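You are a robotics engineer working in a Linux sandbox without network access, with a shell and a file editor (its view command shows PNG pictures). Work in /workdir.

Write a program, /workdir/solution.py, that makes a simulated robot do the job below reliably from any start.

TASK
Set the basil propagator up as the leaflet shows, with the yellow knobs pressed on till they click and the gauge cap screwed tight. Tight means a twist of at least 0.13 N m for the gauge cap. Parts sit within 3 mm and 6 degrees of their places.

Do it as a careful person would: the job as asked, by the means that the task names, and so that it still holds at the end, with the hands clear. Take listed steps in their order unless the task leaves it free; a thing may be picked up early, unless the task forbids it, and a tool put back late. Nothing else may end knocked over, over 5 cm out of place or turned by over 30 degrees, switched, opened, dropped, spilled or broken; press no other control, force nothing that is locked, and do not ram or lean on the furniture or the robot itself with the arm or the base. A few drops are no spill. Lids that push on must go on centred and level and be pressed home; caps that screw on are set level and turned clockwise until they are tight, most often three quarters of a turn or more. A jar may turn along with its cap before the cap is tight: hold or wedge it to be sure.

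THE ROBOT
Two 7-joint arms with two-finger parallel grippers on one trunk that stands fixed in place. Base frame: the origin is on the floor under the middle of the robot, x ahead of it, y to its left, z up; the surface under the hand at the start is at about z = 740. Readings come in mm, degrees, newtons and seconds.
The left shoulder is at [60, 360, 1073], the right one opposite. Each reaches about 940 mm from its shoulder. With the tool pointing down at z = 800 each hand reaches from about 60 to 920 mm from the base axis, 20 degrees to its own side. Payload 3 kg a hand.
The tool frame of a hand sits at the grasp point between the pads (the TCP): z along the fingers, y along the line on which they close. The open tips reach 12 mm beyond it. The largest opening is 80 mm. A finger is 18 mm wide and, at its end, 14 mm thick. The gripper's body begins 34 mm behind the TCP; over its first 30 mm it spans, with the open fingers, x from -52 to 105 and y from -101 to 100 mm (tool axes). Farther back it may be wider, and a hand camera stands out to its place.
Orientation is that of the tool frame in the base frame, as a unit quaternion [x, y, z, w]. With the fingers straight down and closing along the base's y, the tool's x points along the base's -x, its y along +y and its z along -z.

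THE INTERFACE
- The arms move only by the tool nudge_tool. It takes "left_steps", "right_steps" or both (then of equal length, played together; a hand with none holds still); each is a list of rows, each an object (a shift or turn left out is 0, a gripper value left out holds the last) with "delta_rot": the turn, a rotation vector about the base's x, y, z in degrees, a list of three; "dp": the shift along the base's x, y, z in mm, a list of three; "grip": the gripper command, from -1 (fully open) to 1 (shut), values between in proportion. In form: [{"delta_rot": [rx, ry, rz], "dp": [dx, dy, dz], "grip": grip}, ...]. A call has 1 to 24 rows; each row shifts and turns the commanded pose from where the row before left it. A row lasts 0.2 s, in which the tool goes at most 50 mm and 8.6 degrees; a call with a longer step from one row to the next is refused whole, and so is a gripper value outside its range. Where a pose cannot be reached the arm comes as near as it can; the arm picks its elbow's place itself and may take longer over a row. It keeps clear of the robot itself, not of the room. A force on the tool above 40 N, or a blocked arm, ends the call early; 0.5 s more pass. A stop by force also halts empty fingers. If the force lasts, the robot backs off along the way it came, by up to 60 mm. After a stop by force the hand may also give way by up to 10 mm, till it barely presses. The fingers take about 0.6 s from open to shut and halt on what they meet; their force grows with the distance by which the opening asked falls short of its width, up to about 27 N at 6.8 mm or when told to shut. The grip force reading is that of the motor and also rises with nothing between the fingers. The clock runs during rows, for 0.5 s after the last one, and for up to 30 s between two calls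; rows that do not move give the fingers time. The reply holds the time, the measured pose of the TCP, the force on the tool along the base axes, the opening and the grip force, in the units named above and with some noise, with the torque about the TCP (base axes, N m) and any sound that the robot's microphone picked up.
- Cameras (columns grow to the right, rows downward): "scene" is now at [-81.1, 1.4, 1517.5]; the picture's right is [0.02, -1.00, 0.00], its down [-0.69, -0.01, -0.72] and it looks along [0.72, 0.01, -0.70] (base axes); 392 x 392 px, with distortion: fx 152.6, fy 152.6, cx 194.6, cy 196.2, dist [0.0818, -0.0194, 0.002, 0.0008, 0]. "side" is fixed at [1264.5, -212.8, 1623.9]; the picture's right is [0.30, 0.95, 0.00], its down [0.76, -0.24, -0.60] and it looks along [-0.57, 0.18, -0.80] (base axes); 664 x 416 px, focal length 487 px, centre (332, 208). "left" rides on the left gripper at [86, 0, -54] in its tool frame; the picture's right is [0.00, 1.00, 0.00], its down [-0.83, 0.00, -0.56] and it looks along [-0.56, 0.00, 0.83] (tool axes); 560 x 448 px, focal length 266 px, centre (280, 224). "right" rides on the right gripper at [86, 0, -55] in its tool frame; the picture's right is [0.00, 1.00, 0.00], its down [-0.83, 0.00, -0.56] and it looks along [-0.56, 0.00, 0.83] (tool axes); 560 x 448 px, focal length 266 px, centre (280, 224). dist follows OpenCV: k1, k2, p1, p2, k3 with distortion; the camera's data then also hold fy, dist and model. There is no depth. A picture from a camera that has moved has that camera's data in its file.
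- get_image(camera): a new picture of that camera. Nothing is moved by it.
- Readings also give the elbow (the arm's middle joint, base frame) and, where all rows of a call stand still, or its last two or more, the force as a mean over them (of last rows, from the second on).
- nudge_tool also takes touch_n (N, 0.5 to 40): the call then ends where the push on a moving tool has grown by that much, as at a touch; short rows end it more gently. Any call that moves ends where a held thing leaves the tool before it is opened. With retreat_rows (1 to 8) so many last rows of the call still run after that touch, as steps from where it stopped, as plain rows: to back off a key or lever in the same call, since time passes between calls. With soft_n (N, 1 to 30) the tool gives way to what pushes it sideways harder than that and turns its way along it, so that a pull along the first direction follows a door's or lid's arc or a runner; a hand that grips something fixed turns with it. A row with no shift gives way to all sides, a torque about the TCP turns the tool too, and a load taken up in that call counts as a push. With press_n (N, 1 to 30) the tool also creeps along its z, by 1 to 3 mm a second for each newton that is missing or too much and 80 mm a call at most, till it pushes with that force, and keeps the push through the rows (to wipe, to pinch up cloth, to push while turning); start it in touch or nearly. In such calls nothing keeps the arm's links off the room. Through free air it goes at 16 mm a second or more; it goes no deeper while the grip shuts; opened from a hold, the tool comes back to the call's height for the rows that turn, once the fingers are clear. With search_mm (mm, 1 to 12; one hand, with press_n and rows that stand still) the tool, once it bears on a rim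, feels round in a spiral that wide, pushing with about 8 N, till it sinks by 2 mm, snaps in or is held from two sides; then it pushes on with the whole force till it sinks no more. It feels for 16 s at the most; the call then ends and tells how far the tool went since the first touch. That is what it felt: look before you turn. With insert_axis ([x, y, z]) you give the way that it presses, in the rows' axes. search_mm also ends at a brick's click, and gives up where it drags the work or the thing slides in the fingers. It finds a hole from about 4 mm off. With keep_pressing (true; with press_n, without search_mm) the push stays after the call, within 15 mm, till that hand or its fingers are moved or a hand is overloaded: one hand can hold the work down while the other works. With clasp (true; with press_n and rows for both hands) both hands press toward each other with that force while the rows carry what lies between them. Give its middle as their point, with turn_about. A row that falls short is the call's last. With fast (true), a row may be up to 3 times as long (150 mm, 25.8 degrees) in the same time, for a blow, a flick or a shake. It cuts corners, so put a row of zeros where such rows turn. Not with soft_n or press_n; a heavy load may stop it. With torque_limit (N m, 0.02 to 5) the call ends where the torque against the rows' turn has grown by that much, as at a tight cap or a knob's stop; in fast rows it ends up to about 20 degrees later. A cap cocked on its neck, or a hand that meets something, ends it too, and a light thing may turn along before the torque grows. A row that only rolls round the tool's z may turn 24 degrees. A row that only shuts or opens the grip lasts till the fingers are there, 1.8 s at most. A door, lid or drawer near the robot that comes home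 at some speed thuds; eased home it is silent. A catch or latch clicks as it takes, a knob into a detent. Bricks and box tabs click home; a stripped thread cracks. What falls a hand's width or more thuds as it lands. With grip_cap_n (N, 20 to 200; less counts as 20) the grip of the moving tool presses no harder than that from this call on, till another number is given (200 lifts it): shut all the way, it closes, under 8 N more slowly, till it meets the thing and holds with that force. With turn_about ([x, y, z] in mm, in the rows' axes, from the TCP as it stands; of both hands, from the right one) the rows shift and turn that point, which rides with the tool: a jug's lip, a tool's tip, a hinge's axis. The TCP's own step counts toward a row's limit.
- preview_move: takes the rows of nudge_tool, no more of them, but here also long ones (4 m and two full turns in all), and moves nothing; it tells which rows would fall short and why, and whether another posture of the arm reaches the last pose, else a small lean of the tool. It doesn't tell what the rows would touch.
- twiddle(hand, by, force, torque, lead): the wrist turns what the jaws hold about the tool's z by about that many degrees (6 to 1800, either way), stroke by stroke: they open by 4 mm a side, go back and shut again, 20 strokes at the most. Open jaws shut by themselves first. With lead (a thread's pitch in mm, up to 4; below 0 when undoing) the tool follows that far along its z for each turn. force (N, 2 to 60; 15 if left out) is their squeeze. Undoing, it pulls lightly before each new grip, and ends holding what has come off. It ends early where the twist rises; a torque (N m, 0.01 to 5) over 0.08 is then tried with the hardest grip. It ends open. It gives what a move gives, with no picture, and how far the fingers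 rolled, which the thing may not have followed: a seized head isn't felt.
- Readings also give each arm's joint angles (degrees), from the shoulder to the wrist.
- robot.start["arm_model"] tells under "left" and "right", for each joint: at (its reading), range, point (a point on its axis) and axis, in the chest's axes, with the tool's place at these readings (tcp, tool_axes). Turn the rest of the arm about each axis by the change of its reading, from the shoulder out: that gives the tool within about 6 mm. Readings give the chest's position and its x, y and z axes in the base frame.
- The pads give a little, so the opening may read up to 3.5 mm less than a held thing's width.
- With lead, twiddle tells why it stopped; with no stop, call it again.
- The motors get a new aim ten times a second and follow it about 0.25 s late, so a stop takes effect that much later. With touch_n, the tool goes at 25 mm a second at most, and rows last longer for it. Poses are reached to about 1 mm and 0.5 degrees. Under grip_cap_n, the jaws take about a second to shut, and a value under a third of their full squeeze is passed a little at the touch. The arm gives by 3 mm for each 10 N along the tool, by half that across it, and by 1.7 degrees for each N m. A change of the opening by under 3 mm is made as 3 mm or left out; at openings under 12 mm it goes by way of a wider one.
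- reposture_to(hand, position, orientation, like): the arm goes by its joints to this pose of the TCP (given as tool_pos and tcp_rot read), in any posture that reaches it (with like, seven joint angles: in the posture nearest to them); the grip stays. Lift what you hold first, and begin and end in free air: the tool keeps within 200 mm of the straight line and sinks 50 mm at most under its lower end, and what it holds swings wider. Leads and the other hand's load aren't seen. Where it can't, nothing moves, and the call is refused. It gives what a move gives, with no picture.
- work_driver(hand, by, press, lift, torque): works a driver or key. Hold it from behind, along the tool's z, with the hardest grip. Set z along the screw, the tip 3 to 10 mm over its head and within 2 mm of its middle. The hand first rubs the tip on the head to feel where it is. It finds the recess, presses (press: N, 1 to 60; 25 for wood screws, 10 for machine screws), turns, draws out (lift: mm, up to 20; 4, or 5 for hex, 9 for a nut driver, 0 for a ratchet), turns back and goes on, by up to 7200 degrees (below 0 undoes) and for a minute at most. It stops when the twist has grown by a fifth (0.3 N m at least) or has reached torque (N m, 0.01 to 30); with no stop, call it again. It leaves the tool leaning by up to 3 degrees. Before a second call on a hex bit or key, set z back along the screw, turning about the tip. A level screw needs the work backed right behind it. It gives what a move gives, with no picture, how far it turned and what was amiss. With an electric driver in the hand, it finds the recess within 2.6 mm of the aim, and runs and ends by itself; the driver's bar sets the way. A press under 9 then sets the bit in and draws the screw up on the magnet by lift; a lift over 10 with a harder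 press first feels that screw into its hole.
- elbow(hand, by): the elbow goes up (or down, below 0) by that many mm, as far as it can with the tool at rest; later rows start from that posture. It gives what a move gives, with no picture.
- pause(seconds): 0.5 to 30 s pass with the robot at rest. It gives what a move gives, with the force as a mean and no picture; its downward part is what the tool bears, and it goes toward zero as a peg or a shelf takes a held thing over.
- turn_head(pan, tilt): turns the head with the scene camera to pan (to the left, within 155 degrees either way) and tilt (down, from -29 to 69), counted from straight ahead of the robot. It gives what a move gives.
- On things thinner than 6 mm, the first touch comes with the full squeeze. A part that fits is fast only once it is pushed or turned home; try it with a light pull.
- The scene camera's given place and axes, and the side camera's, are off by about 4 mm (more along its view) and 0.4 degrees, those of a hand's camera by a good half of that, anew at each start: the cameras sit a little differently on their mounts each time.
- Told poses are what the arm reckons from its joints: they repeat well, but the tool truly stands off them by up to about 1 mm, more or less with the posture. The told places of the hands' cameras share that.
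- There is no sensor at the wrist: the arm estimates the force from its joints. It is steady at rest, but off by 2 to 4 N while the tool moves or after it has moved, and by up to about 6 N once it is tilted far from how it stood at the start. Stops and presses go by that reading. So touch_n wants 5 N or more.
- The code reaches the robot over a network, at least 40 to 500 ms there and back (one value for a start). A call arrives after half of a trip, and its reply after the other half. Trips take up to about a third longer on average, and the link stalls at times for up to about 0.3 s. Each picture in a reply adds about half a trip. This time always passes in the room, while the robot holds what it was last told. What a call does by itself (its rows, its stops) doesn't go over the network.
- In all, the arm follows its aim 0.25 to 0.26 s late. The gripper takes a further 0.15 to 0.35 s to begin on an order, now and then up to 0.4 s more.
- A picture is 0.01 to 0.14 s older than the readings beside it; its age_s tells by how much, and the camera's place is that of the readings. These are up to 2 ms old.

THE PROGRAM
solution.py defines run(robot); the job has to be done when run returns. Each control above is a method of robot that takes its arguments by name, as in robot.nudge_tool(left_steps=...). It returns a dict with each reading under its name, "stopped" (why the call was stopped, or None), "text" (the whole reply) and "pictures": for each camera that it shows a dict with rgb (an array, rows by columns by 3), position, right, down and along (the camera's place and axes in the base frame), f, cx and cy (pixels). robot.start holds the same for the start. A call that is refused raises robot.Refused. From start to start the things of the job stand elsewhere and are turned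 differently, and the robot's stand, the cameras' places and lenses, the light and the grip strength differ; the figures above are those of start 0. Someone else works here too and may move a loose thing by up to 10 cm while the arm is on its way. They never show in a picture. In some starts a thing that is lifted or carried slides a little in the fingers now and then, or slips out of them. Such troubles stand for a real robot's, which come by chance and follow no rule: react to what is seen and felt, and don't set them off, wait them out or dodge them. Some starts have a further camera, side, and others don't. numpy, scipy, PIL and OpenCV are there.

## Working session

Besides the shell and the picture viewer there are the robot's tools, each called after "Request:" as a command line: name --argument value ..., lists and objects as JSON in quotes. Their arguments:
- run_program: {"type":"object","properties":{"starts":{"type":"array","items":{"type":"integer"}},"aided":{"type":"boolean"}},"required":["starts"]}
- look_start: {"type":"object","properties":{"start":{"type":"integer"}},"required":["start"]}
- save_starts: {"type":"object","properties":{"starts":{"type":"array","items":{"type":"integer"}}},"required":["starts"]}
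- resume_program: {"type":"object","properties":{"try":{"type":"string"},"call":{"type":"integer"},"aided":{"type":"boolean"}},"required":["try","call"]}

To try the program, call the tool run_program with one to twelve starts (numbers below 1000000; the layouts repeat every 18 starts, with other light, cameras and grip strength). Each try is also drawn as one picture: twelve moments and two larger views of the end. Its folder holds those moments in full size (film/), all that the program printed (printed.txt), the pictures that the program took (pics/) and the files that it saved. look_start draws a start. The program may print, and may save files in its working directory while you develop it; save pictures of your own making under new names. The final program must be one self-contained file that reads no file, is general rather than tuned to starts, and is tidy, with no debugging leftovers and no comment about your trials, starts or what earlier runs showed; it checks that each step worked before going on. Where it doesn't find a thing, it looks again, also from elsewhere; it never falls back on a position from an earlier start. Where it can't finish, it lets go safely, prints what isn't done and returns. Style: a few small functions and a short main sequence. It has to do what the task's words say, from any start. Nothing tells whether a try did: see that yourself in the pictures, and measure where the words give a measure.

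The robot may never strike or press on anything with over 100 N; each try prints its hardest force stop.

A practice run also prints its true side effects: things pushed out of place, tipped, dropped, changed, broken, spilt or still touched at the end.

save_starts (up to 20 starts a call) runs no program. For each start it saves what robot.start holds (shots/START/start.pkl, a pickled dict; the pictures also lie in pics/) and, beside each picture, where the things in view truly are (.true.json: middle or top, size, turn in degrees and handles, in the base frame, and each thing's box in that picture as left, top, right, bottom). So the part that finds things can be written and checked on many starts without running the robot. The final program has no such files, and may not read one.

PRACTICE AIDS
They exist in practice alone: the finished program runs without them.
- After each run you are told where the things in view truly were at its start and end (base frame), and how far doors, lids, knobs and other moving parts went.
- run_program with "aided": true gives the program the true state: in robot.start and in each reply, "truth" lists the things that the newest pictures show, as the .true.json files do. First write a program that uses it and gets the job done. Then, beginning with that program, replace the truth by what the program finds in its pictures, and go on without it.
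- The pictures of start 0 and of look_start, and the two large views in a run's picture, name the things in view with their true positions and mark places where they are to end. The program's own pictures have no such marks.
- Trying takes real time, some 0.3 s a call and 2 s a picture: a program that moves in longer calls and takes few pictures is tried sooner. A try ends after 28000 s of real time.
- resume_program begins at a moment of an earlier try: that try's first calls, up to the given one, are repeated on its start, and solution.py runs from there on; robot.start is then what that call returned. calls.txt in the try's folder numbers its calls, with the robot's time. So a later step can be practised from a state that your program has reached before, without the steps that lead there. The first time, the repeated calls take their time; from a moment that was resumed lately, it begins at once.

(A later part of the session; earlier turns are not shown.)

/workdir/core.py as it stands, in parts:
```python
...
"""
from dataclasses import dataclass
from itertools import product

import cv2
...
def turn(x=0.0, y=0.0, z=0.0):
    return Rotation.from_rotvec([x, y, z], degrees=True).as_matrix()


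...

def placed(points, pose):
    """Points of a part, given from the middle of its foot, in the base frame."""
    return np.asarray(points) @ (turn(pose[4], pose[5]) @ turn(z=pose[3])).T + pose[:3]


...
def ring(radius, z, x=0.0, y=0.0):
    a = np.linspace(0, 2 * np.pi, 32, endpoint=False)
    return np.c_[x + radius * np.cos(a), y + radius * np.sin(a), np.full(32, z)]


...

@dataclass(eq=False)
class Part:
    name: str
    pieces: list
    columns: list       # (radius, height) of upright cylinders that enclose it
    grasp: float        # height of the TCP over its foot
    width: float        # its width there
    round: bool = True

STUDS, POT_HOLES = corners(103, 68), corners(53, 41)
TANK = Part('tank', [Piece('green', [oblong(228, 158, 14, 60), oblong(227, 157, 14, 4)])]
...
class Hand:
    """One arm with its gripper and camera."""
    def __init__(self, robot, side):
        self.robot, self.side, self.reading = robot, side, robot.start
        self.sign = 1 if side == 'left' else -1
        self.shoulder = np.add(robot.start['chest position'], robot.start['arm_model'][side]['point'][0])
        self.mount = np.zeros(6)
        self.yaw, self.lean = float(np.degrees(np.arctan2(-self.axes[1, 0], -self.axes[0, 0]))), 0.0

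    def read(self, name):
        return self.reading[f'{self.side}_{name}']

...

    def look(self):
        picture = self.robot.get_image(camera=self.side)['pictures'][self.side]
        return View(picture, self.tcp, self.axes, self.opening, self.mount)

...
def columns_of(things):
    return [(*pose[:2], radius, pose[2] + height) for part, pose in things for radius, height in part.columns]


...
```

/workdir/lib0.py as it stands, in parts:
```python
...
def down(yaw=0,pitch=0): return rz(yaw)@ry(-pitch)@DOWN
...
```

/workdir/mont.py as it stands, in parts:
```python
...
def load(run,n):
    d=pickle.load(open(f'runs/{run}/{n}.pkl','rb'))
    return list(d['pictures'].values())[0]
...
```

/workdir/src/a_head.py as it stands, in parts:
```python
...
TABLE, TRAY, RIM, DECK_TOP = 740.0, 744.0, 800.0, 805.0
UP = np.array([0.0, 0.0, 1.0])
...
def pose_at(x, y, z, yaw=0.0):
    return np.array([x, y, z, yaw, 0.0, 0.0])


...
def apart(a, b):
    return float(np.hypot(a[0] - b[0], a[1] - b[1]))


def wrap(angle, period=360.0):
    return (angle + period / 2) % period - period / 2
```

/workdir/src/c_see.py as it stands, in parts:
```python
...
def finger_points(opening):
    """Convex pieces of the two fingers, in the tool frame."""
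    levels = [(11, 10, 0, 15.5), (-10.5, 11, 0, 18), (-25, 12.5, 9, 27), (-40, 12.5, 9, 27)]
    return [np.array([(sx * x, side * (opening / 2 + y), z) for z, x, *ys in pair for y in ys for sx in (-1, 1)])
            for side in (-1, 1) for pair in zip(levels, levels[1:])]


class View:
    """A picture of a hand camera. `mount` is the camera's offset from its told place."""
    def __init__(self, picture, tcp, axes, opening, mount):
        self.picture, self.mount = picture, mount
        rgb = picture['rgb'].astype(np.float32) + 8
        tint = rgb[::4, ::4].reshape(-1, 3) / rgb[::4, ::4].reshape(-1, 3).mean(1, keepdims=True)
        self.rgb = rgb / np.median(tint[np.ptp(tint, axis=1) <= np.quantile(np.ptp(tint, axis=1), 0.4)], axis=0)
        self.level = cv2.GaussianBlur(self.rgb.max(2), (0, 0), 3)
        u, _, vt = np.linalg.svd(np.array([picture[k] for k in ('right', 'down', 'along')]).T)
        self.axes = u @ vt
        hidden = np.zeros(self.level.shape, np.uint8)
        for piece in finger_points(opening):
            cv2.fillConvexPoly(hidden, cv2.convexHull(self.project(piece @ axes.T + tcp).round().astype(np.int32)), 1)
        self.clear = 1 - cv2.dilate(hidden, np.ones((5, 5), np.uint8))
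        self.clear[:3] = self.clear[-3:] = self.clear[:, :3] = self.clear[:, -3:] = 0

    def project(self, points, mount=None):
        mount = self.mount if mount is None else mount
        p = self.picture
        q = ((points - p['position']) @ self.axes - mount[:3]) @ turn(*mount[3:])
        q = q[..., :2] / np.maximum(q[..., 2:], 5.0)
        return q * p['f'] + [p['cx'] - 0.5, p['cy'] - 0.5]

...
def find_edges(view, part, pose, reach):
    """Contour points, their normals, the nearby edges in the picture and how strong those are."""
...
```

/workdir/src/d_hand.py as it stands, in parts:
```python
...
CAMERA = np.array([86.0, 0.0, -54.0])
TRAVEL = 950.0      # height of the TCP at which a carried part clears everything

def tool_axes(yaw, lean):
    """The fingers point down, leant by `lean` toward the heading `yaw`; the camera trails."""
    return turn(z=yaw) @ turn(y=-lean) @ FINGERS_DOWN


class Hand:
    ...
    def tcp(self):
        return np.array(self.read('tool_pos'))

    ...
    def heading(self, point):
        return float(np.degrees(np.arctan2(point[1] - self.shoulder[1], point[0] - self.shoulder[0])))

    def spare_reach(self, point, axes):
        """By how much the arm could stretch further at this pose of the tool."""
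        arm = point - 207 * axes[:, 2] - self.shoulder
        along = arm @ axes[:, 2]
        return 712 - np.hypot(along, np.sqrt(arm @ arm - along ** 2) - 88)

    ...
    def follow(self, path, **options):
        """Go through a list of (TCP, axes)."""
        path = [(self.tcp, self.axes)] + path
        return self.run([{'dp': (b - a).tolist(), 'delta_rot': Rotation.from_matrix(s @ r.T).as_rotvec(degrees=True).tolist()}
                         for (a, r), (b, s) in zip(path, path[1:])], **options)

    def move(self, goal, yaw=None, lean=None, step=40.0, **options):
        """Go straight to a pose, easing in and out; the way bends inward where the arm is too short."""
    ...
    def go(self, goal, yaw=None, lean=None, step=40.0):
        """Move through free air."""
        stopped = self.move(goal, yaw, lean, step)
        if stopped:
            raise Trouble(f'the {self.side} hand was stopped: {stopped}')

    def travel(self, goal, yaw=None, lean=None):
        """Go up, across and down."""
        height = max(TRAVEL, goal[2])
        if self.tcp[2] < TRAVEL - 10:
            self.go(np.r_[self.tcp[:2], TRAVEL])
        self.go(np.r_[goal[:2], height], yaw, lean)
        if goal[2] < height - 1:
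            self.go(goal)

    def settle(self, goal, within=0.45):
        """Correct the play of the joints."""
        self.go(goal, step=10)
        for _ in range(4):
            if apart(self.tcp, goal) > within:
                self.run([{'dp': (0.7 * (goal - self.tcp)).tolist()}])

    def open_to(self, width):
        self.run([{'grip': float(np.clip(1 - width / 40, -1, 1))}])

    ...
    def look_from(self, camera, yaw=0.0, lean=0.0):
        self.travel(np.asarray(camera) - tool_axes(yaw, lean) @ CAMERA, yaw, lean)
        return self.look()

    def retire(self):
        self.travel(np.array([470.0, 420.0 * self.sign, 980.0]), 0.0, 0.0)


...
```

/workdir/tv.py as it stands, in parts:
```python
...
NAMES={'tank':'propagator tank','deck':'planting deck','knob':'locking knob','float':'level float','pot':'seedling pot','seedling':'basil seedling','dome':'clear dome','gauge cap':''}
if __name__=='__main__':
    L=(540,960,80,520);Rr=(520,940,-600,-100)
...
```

View /workdir/v/leaf3.png

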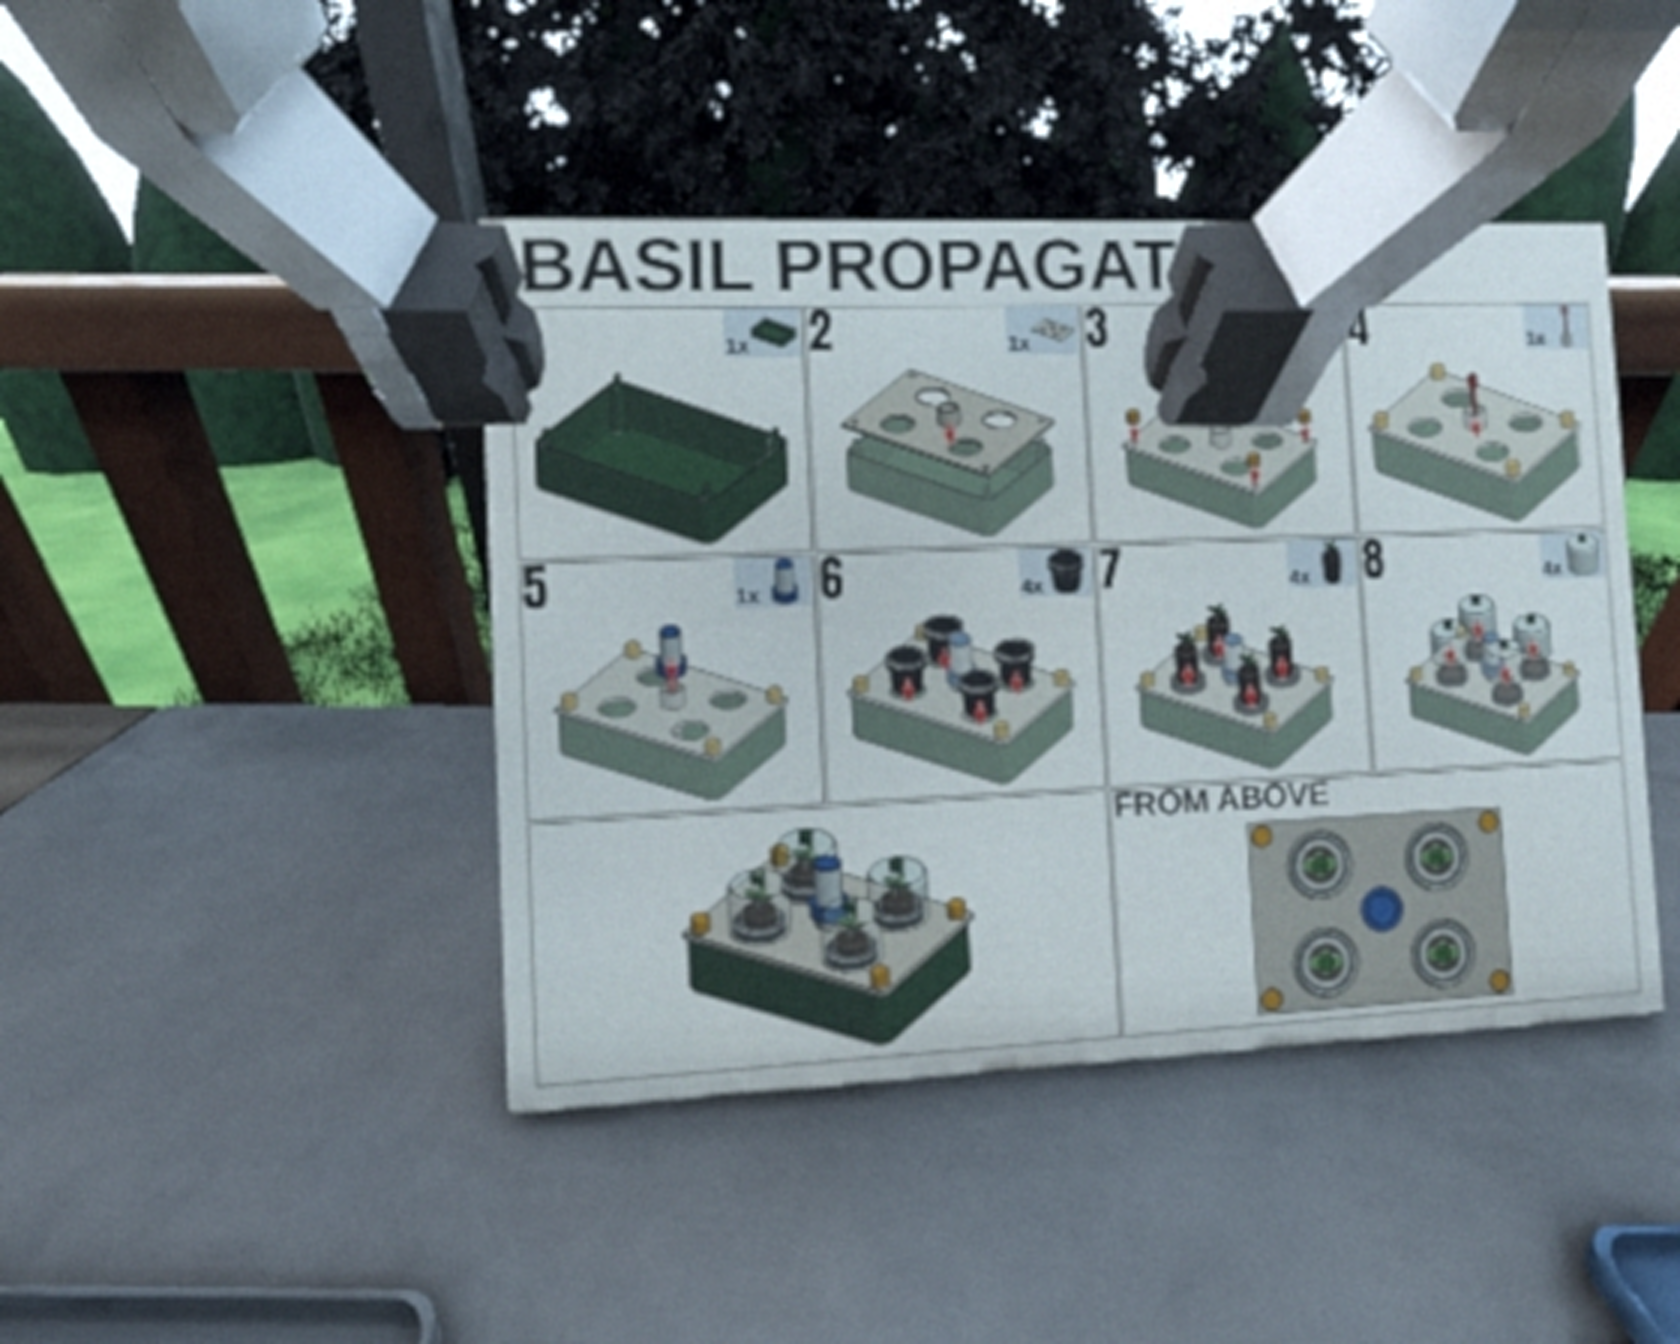

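```bash
cd /workdir && python3 - <<'E'
import re
p='src/a_head.py'; s=open(p).read()
s=s.replace('''def placed(points, pose):
    """Points of a part, given from the middle of its foot, in the base frame."""
    return np.asarray(points) @ (turn(pose[4], pose[5]) @ turn(z=pose[3])).T + pose[:3]
''','''def axes_of(pose):
    return turn(pose[4], pose[5]) @ turn(z=pose[3])


def pose_of(position, axes):
    tips = np.degrees([-axes[1, 2], axes[0, 2]])
    level = turn(*tips).T @ axes
    return np.r_[position, np.degrees(np.arctan2(level[1, 0], level[0, 0])), tips]


def placed(points, pose):
    """Points of a part, given from the middle of its foot, in the base frame."""
    return np.asarray(points) @ axes_of(pose).T + pose[:3]
''')
open(p,'w').write(s)

p='src/b_parts.py'; s=open(p).read()
s=s.replace('''STUDS, POT_HOLES''','''@dataclass(eq=False)
class Thing:
    part: Part
    pose: np.ndarray


STUDS, POT_HOLES''',1)
open(p,'w').write(s)

p='src/c_see.py'; s=open(p).read()
s=s.replace('''        hidden = np.zeros(self.level.shape, np.uint8)
        for piece in finger_points(opening):
            cv2.fillConvexPoly(hidden, cv2.convexHull(self.project(piece @ axes.T + tcp).round().astype(np.int32)), 1)
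        self.clear = 1 - cv2.dilate(hidden, np.ones((5, 5), np.uint8))
        self.clear[:3] = self.clear[-3:] = self.clear[:, :3] = self.clear[:, -3:] = 0
''','''        self.clear = np.pad(np.ones(np.subtract(self.level.shape, 6), np.uint8), 3)
        self.cover([piece @ axes.T + tcp for piece in finger_points(opening)])

    def cover(self, bodies):
        hidden = np.zeros_like(self.clear)
        for body in bodies:
            cv2.fillConvexPoly(hidden, cv2.convexHull(self.project(body).round().astype(np.int32)), 1)
        self.clear = self.clear * (1 - cv2.dilate(hidden, np.ones((5, 5), np.uint8)))

    def without(self, things):
        """The same view, blind where these things stand."""
        view = copy(self)
        view.cover([placed(np.vstack([ring(radius + 1, 0), ring(radius + 1, height)]), thing.pose)
                    for thing in things for radius, height in thing.part.columns])
        return view
''')
open(p,'w').write(s)
p='src/a_head.py'; s=open(p).read()
s=s.replace("from dataclasses import dataclass\nfrom itertools import product\n","from copy import copy\nfrom dataclasses import dataclass\n")
open(p,'w').write(s)

p='src/d_hand.py'; s=open(p).read()
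s=s.replace('''    return [(*pose[:2], radius, pose[2] + height) for part, pose in things for radius, height in part.columns]''','''    return [(*t.pose[:2], radius, t.pose[2] + height) for t in things for radius, height in t.part.columns]''')
s=s.replace('''        self.mount = np.zeros(6)
''','''        self.mount, self.load = np.zeros(6), None
''')
s=s.replace('''    def look(self):''','''    def hold(self, part, pose):
        """Note how a part lies in the fingers."""
        self.load = part, (pose[:3] - self.tcp) @ self.axes, self.axes.T @ axes_of(pose)

    @property
    def held(self):
        part, offset, axes = self.load
        return Thing(part, pose_of(self.tcp + self.axes @ offset, self.axes @ axes))

    def look(self):''')
open(p,'w').write(s)
E
cat > src/z_dev.py <<'E'
# ---------------------------------------------------------------- dev only
import pickle as _pk, time as _time
np.set_printoptions(precision=1, suppress=True, linewidth=200)
_LOG = open('log.txt', 'w', buffering=1)
_N = [0, 0]
def log(*a):
    print(*a, file=_LOG)
_look = Hand.look
def _look2(self):
    v = _look(self)
    _N[0] += 1
    v.n = _N[0]
    v.drawn = []
    pic = {k: x for k, x in v.picture.items()}
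    ok, pic['rgb'] = cv2.imencode('.png', pic['rgb'])
    _pk.dump(dict(pic=pic, tcp=self.tcp, axes=self.axes, opening=self.opening, mount=self.mount.copy(), side=self.side), open(f'v{v.n:03d}.pkl', 'wb'))
    log(f'  look {v.n} {self.side} tcp {self.tcp} yaw {self.yaw:.0f} lean {self.lean:.0f} w {self.opening}')
    return v
Hand.look = _look2
_fit, _detect = fit, detect
_quiet = [False]
_FITS = open('fits.pkl', 'wb')
def fit(views, part, pose, slack, *a, **k):
    r = _fit(views, part, pose, slack, *a, **k)
    if not _quiet[0]:
        log(f'  fit {part.name} v{[v.n for v in views]} -> {r[0]} d {r[0]-pose} m {r[1]:.2f}', views[0].mount.round(2).tolist() if 'mount_slack' in k else '')
        _pk.dump(([v.n for v in views], part.name, pose, r[0], r[1], views[0].mount.copy()), _FITS); _FITS.flush()
    return r
def detect(views, part, *a, **k):
    _quiet[0] = True
    r = _detect(views, part, *a, **k)
    _quiet[0] = False
    log(f'  detect {part.name} v{[v.n for v in views]}', [(p[:4].round().tolist(), round(m, 2)) for p, m in r[:6]])
    return r
class _Robot:
    def __init__(s, r):
        s._r = r; s.start = r.start; s.Refused = r.Refused; s.n = 0
    def __getattr__(s, name):
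        f = getattr(s._r, name)
        def g(*a, **k):
            s.n += 1
            rep = f(*a, **k)
            if name == 'get_image':
                if 'truth' in rep:
                    _pk.dump(rep['truth'], open(f't{_N[0]+1:03d}.pkl', 'wb'))
                return rep
            h = k.get('hand') or ('left' if 'left_steps' in k else 'right')
            rows = k.get(h + '_steps', [])
            o = {x: y for x, y in k.items() if not x.endswith('_steps') and x != 'hand'}
            extra = [l for l in rep['text'].split('\n') if not any(l.startswith(x) for x in ('left', 'right', 'clock', 'chest', 'head'))]
            log(f"#{s.n} {rep.get('clock')} {name[:5]} {h[0]} n{len(rows)} {o or ''} tcp {rep.get(h+'_tool_pos')} F {rep.get(h+'_force')} T {rep.get(h+'_torque')} w {rep.get(h+'_gripper_width')} g {rep.get(h+'_grip_force')} el {rep.get(h+'_elbow')}", '|'.join(extra)[:400])
            return rep
        return g
_run = run
def run(robot):
    try:
        _run(_Robot(robot))
    except Exception:
        import traceback
        log(traceback.format_exc()); raise
E
cat > build.sh <<'E'
#!/bin/sh
cd /workdir; cat src/[a-y]_*.py > core.py
if [ "$1" = final ]; then cp core.py solution.py; else cat core.py src/z_dev.py $1 > solution.py; fi
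python3 -m pyflakes core.py 2>/dev/null; python3 -m py_compile solution.py
E
cat > dv.py <<'E'
import glob,pickle,sys,os
from core import *
import core
np.set_printoptions(precision=1,suppress=True,linewidth=170)
def rundir(r): return sorted(glob.glob(f'runs/{r}*'))[0] if not os.path.isdir(str(r)) else r
def view(r,n,mount=None):
    d=pickle.load(open(f'{rundir(r)}/v{n:03d}.pkl','rb'))
    p=dict(d['pic']); p['rgb']=cv2.imdecode(p['rgb'],1)
    v=View(p,d['tcp'],d['axes'],d['opening'],d['mount'] if mount is None else mount); v.d=d; v.n=n
    return v
def fits(r):
    f=open(f'{rundir(r)}/fits.pkl','rb'); out=[]
    while True:
        try: out.append(pickle.load(f))
        except EOFError: return out
def truth(r,n):
    return pickle.load(open(f'{rundir(r)}/t{n:03d}.pkl','rb'))
PARTS={x.name:x for x in vars(core).values() if isinstance(x,Part)}
def draw(view,items,s=2,gain=0.8):
    im=cv2.resize((255*(view.picture['rgb'][:,:,::-1]/255.)**gain).astype(np.uint8),None,fx=s,fy=s,interpolation=cv2.INTER_CUBIC)
    for part,pose in items:
        P,N,E,W=find_edges(view,part,pose,2)
        for q,e,w in zip(view.project(placed(P,pose)),E,W):
            ok=w>0.5 and np.linalg.norm(q-e)<1
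            cv2.circle(im,tuple(np.int32((q+.5)*s)),1,(0,255,0) if ok else (0,0,255),-1)
    im=im[::-1,::-1].copy()
    cv2.putText(im,str(getattr(view,'n','')),(5,25),0,0.8,(0,0,255),2)
    return im
def sheet(ims,cols=2,out='v/m.png'):
    ims=list(ims)
    while len(ims)%cols: ims.append(ims[0]*0)
    cv2.imwrite(out,np.vstack([np.hstack(ims[i:i+cols]) for i in range(0,len(ims),cols)]))
if __name__=='__main__':
    r=sys.argv[1]; cols=int(sys.argv[2]); s=float(sys.argv[3]); F=fits(r); ims=[]
    for a in sys.argv[4:]:
        n=int(a.rstrip('r')); mine=[f for f in F if n in f[0]]
        last={}
        for f in mine: last[(f[1],tuple((f[3][:2]/20).round()))]=f
        v=view(r,n,mine[-1][5] if mine else None)
        ims.append(draw(v,[] if a.endswith('r') else [(PARTS[f[1]],f[3]) for f in last.values() if f[1] in PARTS],s))
    sheet(ims,cols)
E
```

```text
(no output)
```

```bash
cd /workdir && cat > src/e_steps.py <<'E'
# ---------------------------------------------------------------- finding the parts

LEFT_AREA, RIGHT_AREA, TANK_AREA = (540, 960, 80, 480), (520, 940, -600, -100), (560, 920, -220, 140)
FLAT = [3, 3, 0, 1.5, 0, 0]


class Job:
    def __init__(self, robot):
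        self.robot = robot
        self.left, self.right = Hand(robot, 'left'), Hand(robot, 'right')
        self.loose, self.fitted, self.deck = [], [], None


def circle_over(hand, pose, height, yaws):
    views = []
    for yaw in yaws:
        hand.travel(pose[:3] + height * UP, hand.sign * yaw, 0.0, height=pose[2] + height)
        views.append(hand.look())
    return views


def calibrate(hand, deck):
    """Find how the hand's camera sits on its mount, from three sides of the deck."""
    views = circle_over(hand, deck, 125, (60, -10, -80))
    for reach in (10, 3):
        deck, match = fit(views, DECK, deck, [8, 8, 2, 3, 0.1, 0.1], reach, mount_slack=np.array([3, 3, 3, 0.3, 0.3, 0.3]))
    return deck


def slide_tank(job, tank, goal):
    hand = job.right
    options = []
    for side, end, flip in product((90, -90), (0, 180), (90, -90)):
        normal = tank[3] + side
        swing = wrap(end - normal)
        yaw = hand.heading(tank) + wrap(normal + flip - hand.heading(tank) - 45) + 45
        wall = tank[:3] + turn(z=normal) @ [77.5, 0, TANK.grasp]
        twist = max(abs(y - hand.heading(tank) - 20) for y in (yaw, yaw + swing))
        options.append((twist + abs(swing) + 20 * max(0, 15 - hand.spare_reach(wall + 60 * UP, tool_axes(yaw, 0))), normal, swing, yaw))
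    _, normal, swing, yaw = min(options)
    wall = tank[:3] + turn(z=normal) @ [77.5, 0, TANK.grasp]
    hand.open_to(36)
    hand.travel(wall + 60 * UP, yaw, 0.0)
    fit([hand.look()], TANK, tank, FLAT, 10)
    hand.move(wall, step=15, touch_n=10)
    hand.open_to(0)
    count = int(max(abs(swing) / 3, apart(tank, goal) / 8)) + 2
    path = [(tank[:3] + s * (goal - tank[:3]) + turn(z=normal + s * swing) @ [77.5, 0, TANK.grasp + 0.5], tool_axes(yaw + s * swing, 0))
            for s in np.linspace(0, 1, count)[1:]]
    hand.follow(path)
    hand.yaw = yaw + swing
    hand.open_to(30)
    hand.retire()
    return pose_at(*goal, 90.0)


def run(robot):
    job = Job(robot)
    left, right = job.left, job.right
    views = [left.look_from((480, 230, 1040), 0, 10)]
    deck = detect(views, DECK, TRAY, (560, 820, 100, 420))[0][0]
    views.append(left.look_from((660, 300, 980), 0, 10))
    deck = calibrate(left, deck)
    knobs = detect(views, KNOB, TRAY, LEFT_AREA, 4)
    detect(views, FLOAT, TRAY + 3, LEFT_AREA)
    detect(views, CAP, TRAY, LEFT_AREA)
    left.retire()
    rv = [right.look_from((480, -250, 1040), 0, 10), right.look_from((560, -380, 1000), 0, 10), right.look_from((540, -80, 1020), 0, 5)]
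    pots = [p for p, _ in detect(rv[:2], POT, TRAY, RIGHT_AREA, 4)[:4]]
    tank = detect(rv[::2], TANK, TABLE, TANK_AREA)[0][0]
    goal = np.array([min(deck[0] - 22, min(p[0] for p in pots) + 28), deck[1] - 288, TABLE])
    tank = slide_tank(job, tank, goal)
    views = circle_over(left, tank, 190, (40, -30, -100))
    tank, _ = fit(views, TANK, tank, [6, 6, 0, 3, 0, 0], 10)
    tank, _ = fit(views, TANK, tank, FLAT, 3)
    # deck
    swing = wrap(tank[3] - deck[3], 180)
    left.open_to(50)
    left.travel(deck[:3] + 90 * UP, 0.0, 0.0)
    deck, _ = fit([left.look()], DECK, deck, FLAT)
    grasp = deck[:3] + DECK.grasp * UP
    left.settle(grasp + 25 * UP)
    left.move(grasp, step=10, touch_n=10)
    fit([left.look()], DECK, deck, FLAT)
    left.open_to(0)
    deck, _ = fit([left.look()], DECK, deck, [2, 2, 1, 1, 0.5, 0.5])
    left.hold(DECK, deck)
    left.go(np.r_[left.tcp[:2], 880])
    fit([left.look()], DECK, left.held.pose, [2, 2, 1, 1, 0.5, 0.5])
    left.go(np.r_[tank[:2], 880], swing)
    deck, _ = fit([left.look()], DECK, left.held.pose, [2, 2, 1, 1, 0.5, 0.5])
    left.hold(DECK, deck)
    left.go(np.r_[tank[:2], 845], left.yaw + wrap(tank[3] - deck[3], 180))
    seat = np.r_[tank[:2], RIM] - left.axes @ left.load[1]
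    left.settle(seat + 19 * UP)
    left.look()
    left.move(seat - 2 * UP, step=4, touch_n=7)
    log('seat', seat, left.tcp - seat)
    left.look()
    left.open_to(50)
    left.go(np.r_[left.tcp[:2], 900])
    deck, _ = fit([left.look()], DECK, pose_at(*tank[:2], RIM, tank[3]), [2, 2, 1, 1, 0.5, 0.5])
    log('knobs', knobs[:4], 'deck', deck, 'mount', left.mount.round(2).tolist())
E
python3 - <<'E'
p='/workdir/src/d_hand.py'; s=open(p).read()
s=s.replace('''    def travel(self, goal, yaw=None, lean=None):
        """Go up, across and down."""
        height = max(TRAVEL, goal[2])
        if self.tcp[2] < TRAVEL - 10:
            self.go(np.r_[self.tcp[:2], TRAVEL])
        self.go(np.r_[goal[:2], height], yaw, lean)
        if goal[2] < height - 1:
            self.go(goal)
''','''    def travel(self, goal, yaw=None, lean=None, height=TRAVEL):
        """Go up to a height, across and down."""
        if self.tcp[2] < height - 5:
            self.go(np.r_[self.tcp[:2], height])
        self.go(np.r_[goal[:2], max(height, goal[2])], yaw, lean)
        if goal[2] < height - 1:
            self.go(goal)
''')
s=s.replace("TRAVEL = 950.0      # height of the TCP at which a carried part clears everything","TRAVEL = 910.0      # height of the TCP at which the empty hand clears everything")
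open(p,'w').write(s)
p='/workdir/src/a_head.py'; s=open(p).read()
s=s.replace("from dataclasses import dataclass\n","from dataclasses import dataclass\nfrom itertools import product\n")
open(p,'w').write(s)
E
./build.sh
```

```text
(no output)
```

Request:
run_program --starts '[0,9]' --aided true

```text
start 0: the program ran to its end; ended at 113 s after 60 calls; force stops 0; side effects: none; picture: runs/008_start0/film.png
truly, at the start (base frame, mm): propagator tank middle [698.0, -28.0, 778.0], turned -175.0 degrees; planting deck middle [670.0, 291.0, 758.0], turned -90.0 degrees; level float middle [850.0, 341.0, 796.0], turned -90.0 degrees; seedling pot middle [633.0, -224.0, 766.0], turned -89.0 degrees; basil seedling middle [635.0, -306.0, 780.0], turned -179.0 degrees; clear dome middle [637.0, -391.0, 776.0], turned -89.0 degrees; seedling pot middle [711.0, -223.0, 766.0], turned -89.0 degrees; basil seedling middle [713.0, -305.0, 780.0], turned -144.0 degrees; clear dome middle [715.0, -390.0, 776.0], turned -89.0 degrees; seedling pot middle [789.0, -221.0, 766.0], turned -89.0 degrees; basil seedling middle [791.0, -303.0, 780.0], turned -109.0 degrees; clear dome middle [792.0, -388.0, 776.0], turned -89.0 degrees; seedling pot middle [867.0, -219.0, 766.0], turned -89.0 degrees; basil seedling middle [869.0, -301.0, 780.0], turned -74.0 degrees; clear dome middle [870.0, -386.0, 776.0], turned -89.0 degrees; locking knob middle [813.0, 418.0, 751.0], turned -135.0 degrees
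truly, at the end (base frame, mm): propagator tank middle [648.0, 5.0, 778.0], turned -90.0 degrees; planting deck middle [648.0, 5.0, 814.0], turned -90.0 degrees; level float middle [850.0, 341.0, 796.0], turned -90.0 degrees; seedling pot middle [633.0, -224.0, 766.0], turned -89.0 degrees; basil seedling middle [635.0, -306.0, 780.0], turned -179.0 degrees; clear dome middle [637.0, -391.0, 776.0], turned -89.0 degrees; seedling pot middle [711.0, -223.0, 766.0], turned -89.0 degrees; basil seedling middle [713.0, -305.0, 780.0], turned -144.0 degrees; clear dome middle [715.0, -390.0, 776.0], turned -89.0 degrees; seedling pot middle [789.0, -221.0, 766.0], turned -89.0 degrees; basil seedling middle [791.0, -303.0, 780.0], turned -109.0 degrees; clear dome middle [792.0, -388.0, 776.0], turned -89.0 degrees; seedling pot middle [867.0, -219.0, 766.0], turned -89.0 degrees; basil seedling middle [869.0, -301.0, 780.0], turned -74.0 degrees; clear dome middle [870.0, -386.0, 776.0], turned -89.0 degrees; locking knob middle [813.0, 418.0, 751.0], turned -135.0 degrees

start 9: the program ran to its end; ended at 94 s after 56 calls; force stops 0; side effects: none; picture: runs/008_start9/film.png
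truly, at the start (base frame, mm): propagator tank middle [761.0, -92.0, 778.0], turned -162.0 degrees; planting deck middle [653.0, 192.0, 758.0], turned -88.0 degrees; level float middle [831.0, 248.0, 796.0], turned -88.0 degrees; seedling pot middle [625.0, -309.0, 766.0], turned -94.0 degrees; basil seedling middle [620.0, -391.0, 780.0], turned 176.0 degrees; clear dome middle [615.0, -476.0, 776.0], turned -94.0 degrees; seedling pot middle [703.0, -314.0, 766.0], turned -94.0 degrees; basil seedling middle [698.0, -396.0, 780.0], turned -149.0 degrees; clear dome middle [692.0, -481.0, 776.0], turned -94.0 degrees; seedling pot middle [781.0, -319.0, 766.0], turned -94.0 degrees; basil seedling middle [776.0, -401.0, 780.0], turned -114.0 degrees; clear dome middle [770.0, -485.0, 776.0], turned -94.0 degrees; seedling pot middle [858.0, -324.0, 766.0], turned -94.0 degrees; basil seedling middle [853.0, -405.0, 780.0], turned -79.0 degrees; clear dome middle [848.0, -490.0, 776.0], turned -94.0 degrees; locking knob middle [908.0, 258.0, 747.0], turned 150.0 degrees
truly, at the end (base frame, mm): propagator tank middle [632.0, -98.0, 778.0], turned -90.0 degrees; planting deck middle [632.0, -97.0, 814.0], turned -90.0 degrees; level float middle [831.0, 248.0, 796.0], turned -88.0 degrees; seedling pot middle [625.0, -309.0, 766.0], turned -94.0 degrees; basil seedling middle [620.0, -391.0, 780.0], turned 176.0 degrees; clear dome middle [615.0, -476.0, 776.0], turned -94.0 degrees; seedling pot middle [703.0, -314.0, 766.0], turned -94.0 degrees; basil seedling middle [698.0, -396.0, 780.0], turned -149.0 degrees; clear dome middle [692.0, -481.0, 776.0], turned -94.0 degrees; seedling pot middle [781.0, -319.0, 766.0], turned -94.0 degrees; basil seedling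 middle [776.0, -401.0, 780.0], turned -114.0 degrees; clear dome middle [770.0, -485.0, 776.0], turned -94.0 degrees; seedling pot middle [858.0, -324.0, 766.0], turned -94.0 degrees; basil seedling middle [853.0, -405.0, 780.0], turned -79.0 degrees; clear dome middle [848.0, -490.0, 776.0], turned -94.0 degrees; locking knob middle [908.0, 258.0, 747.0], turned 150.0 degrees
```

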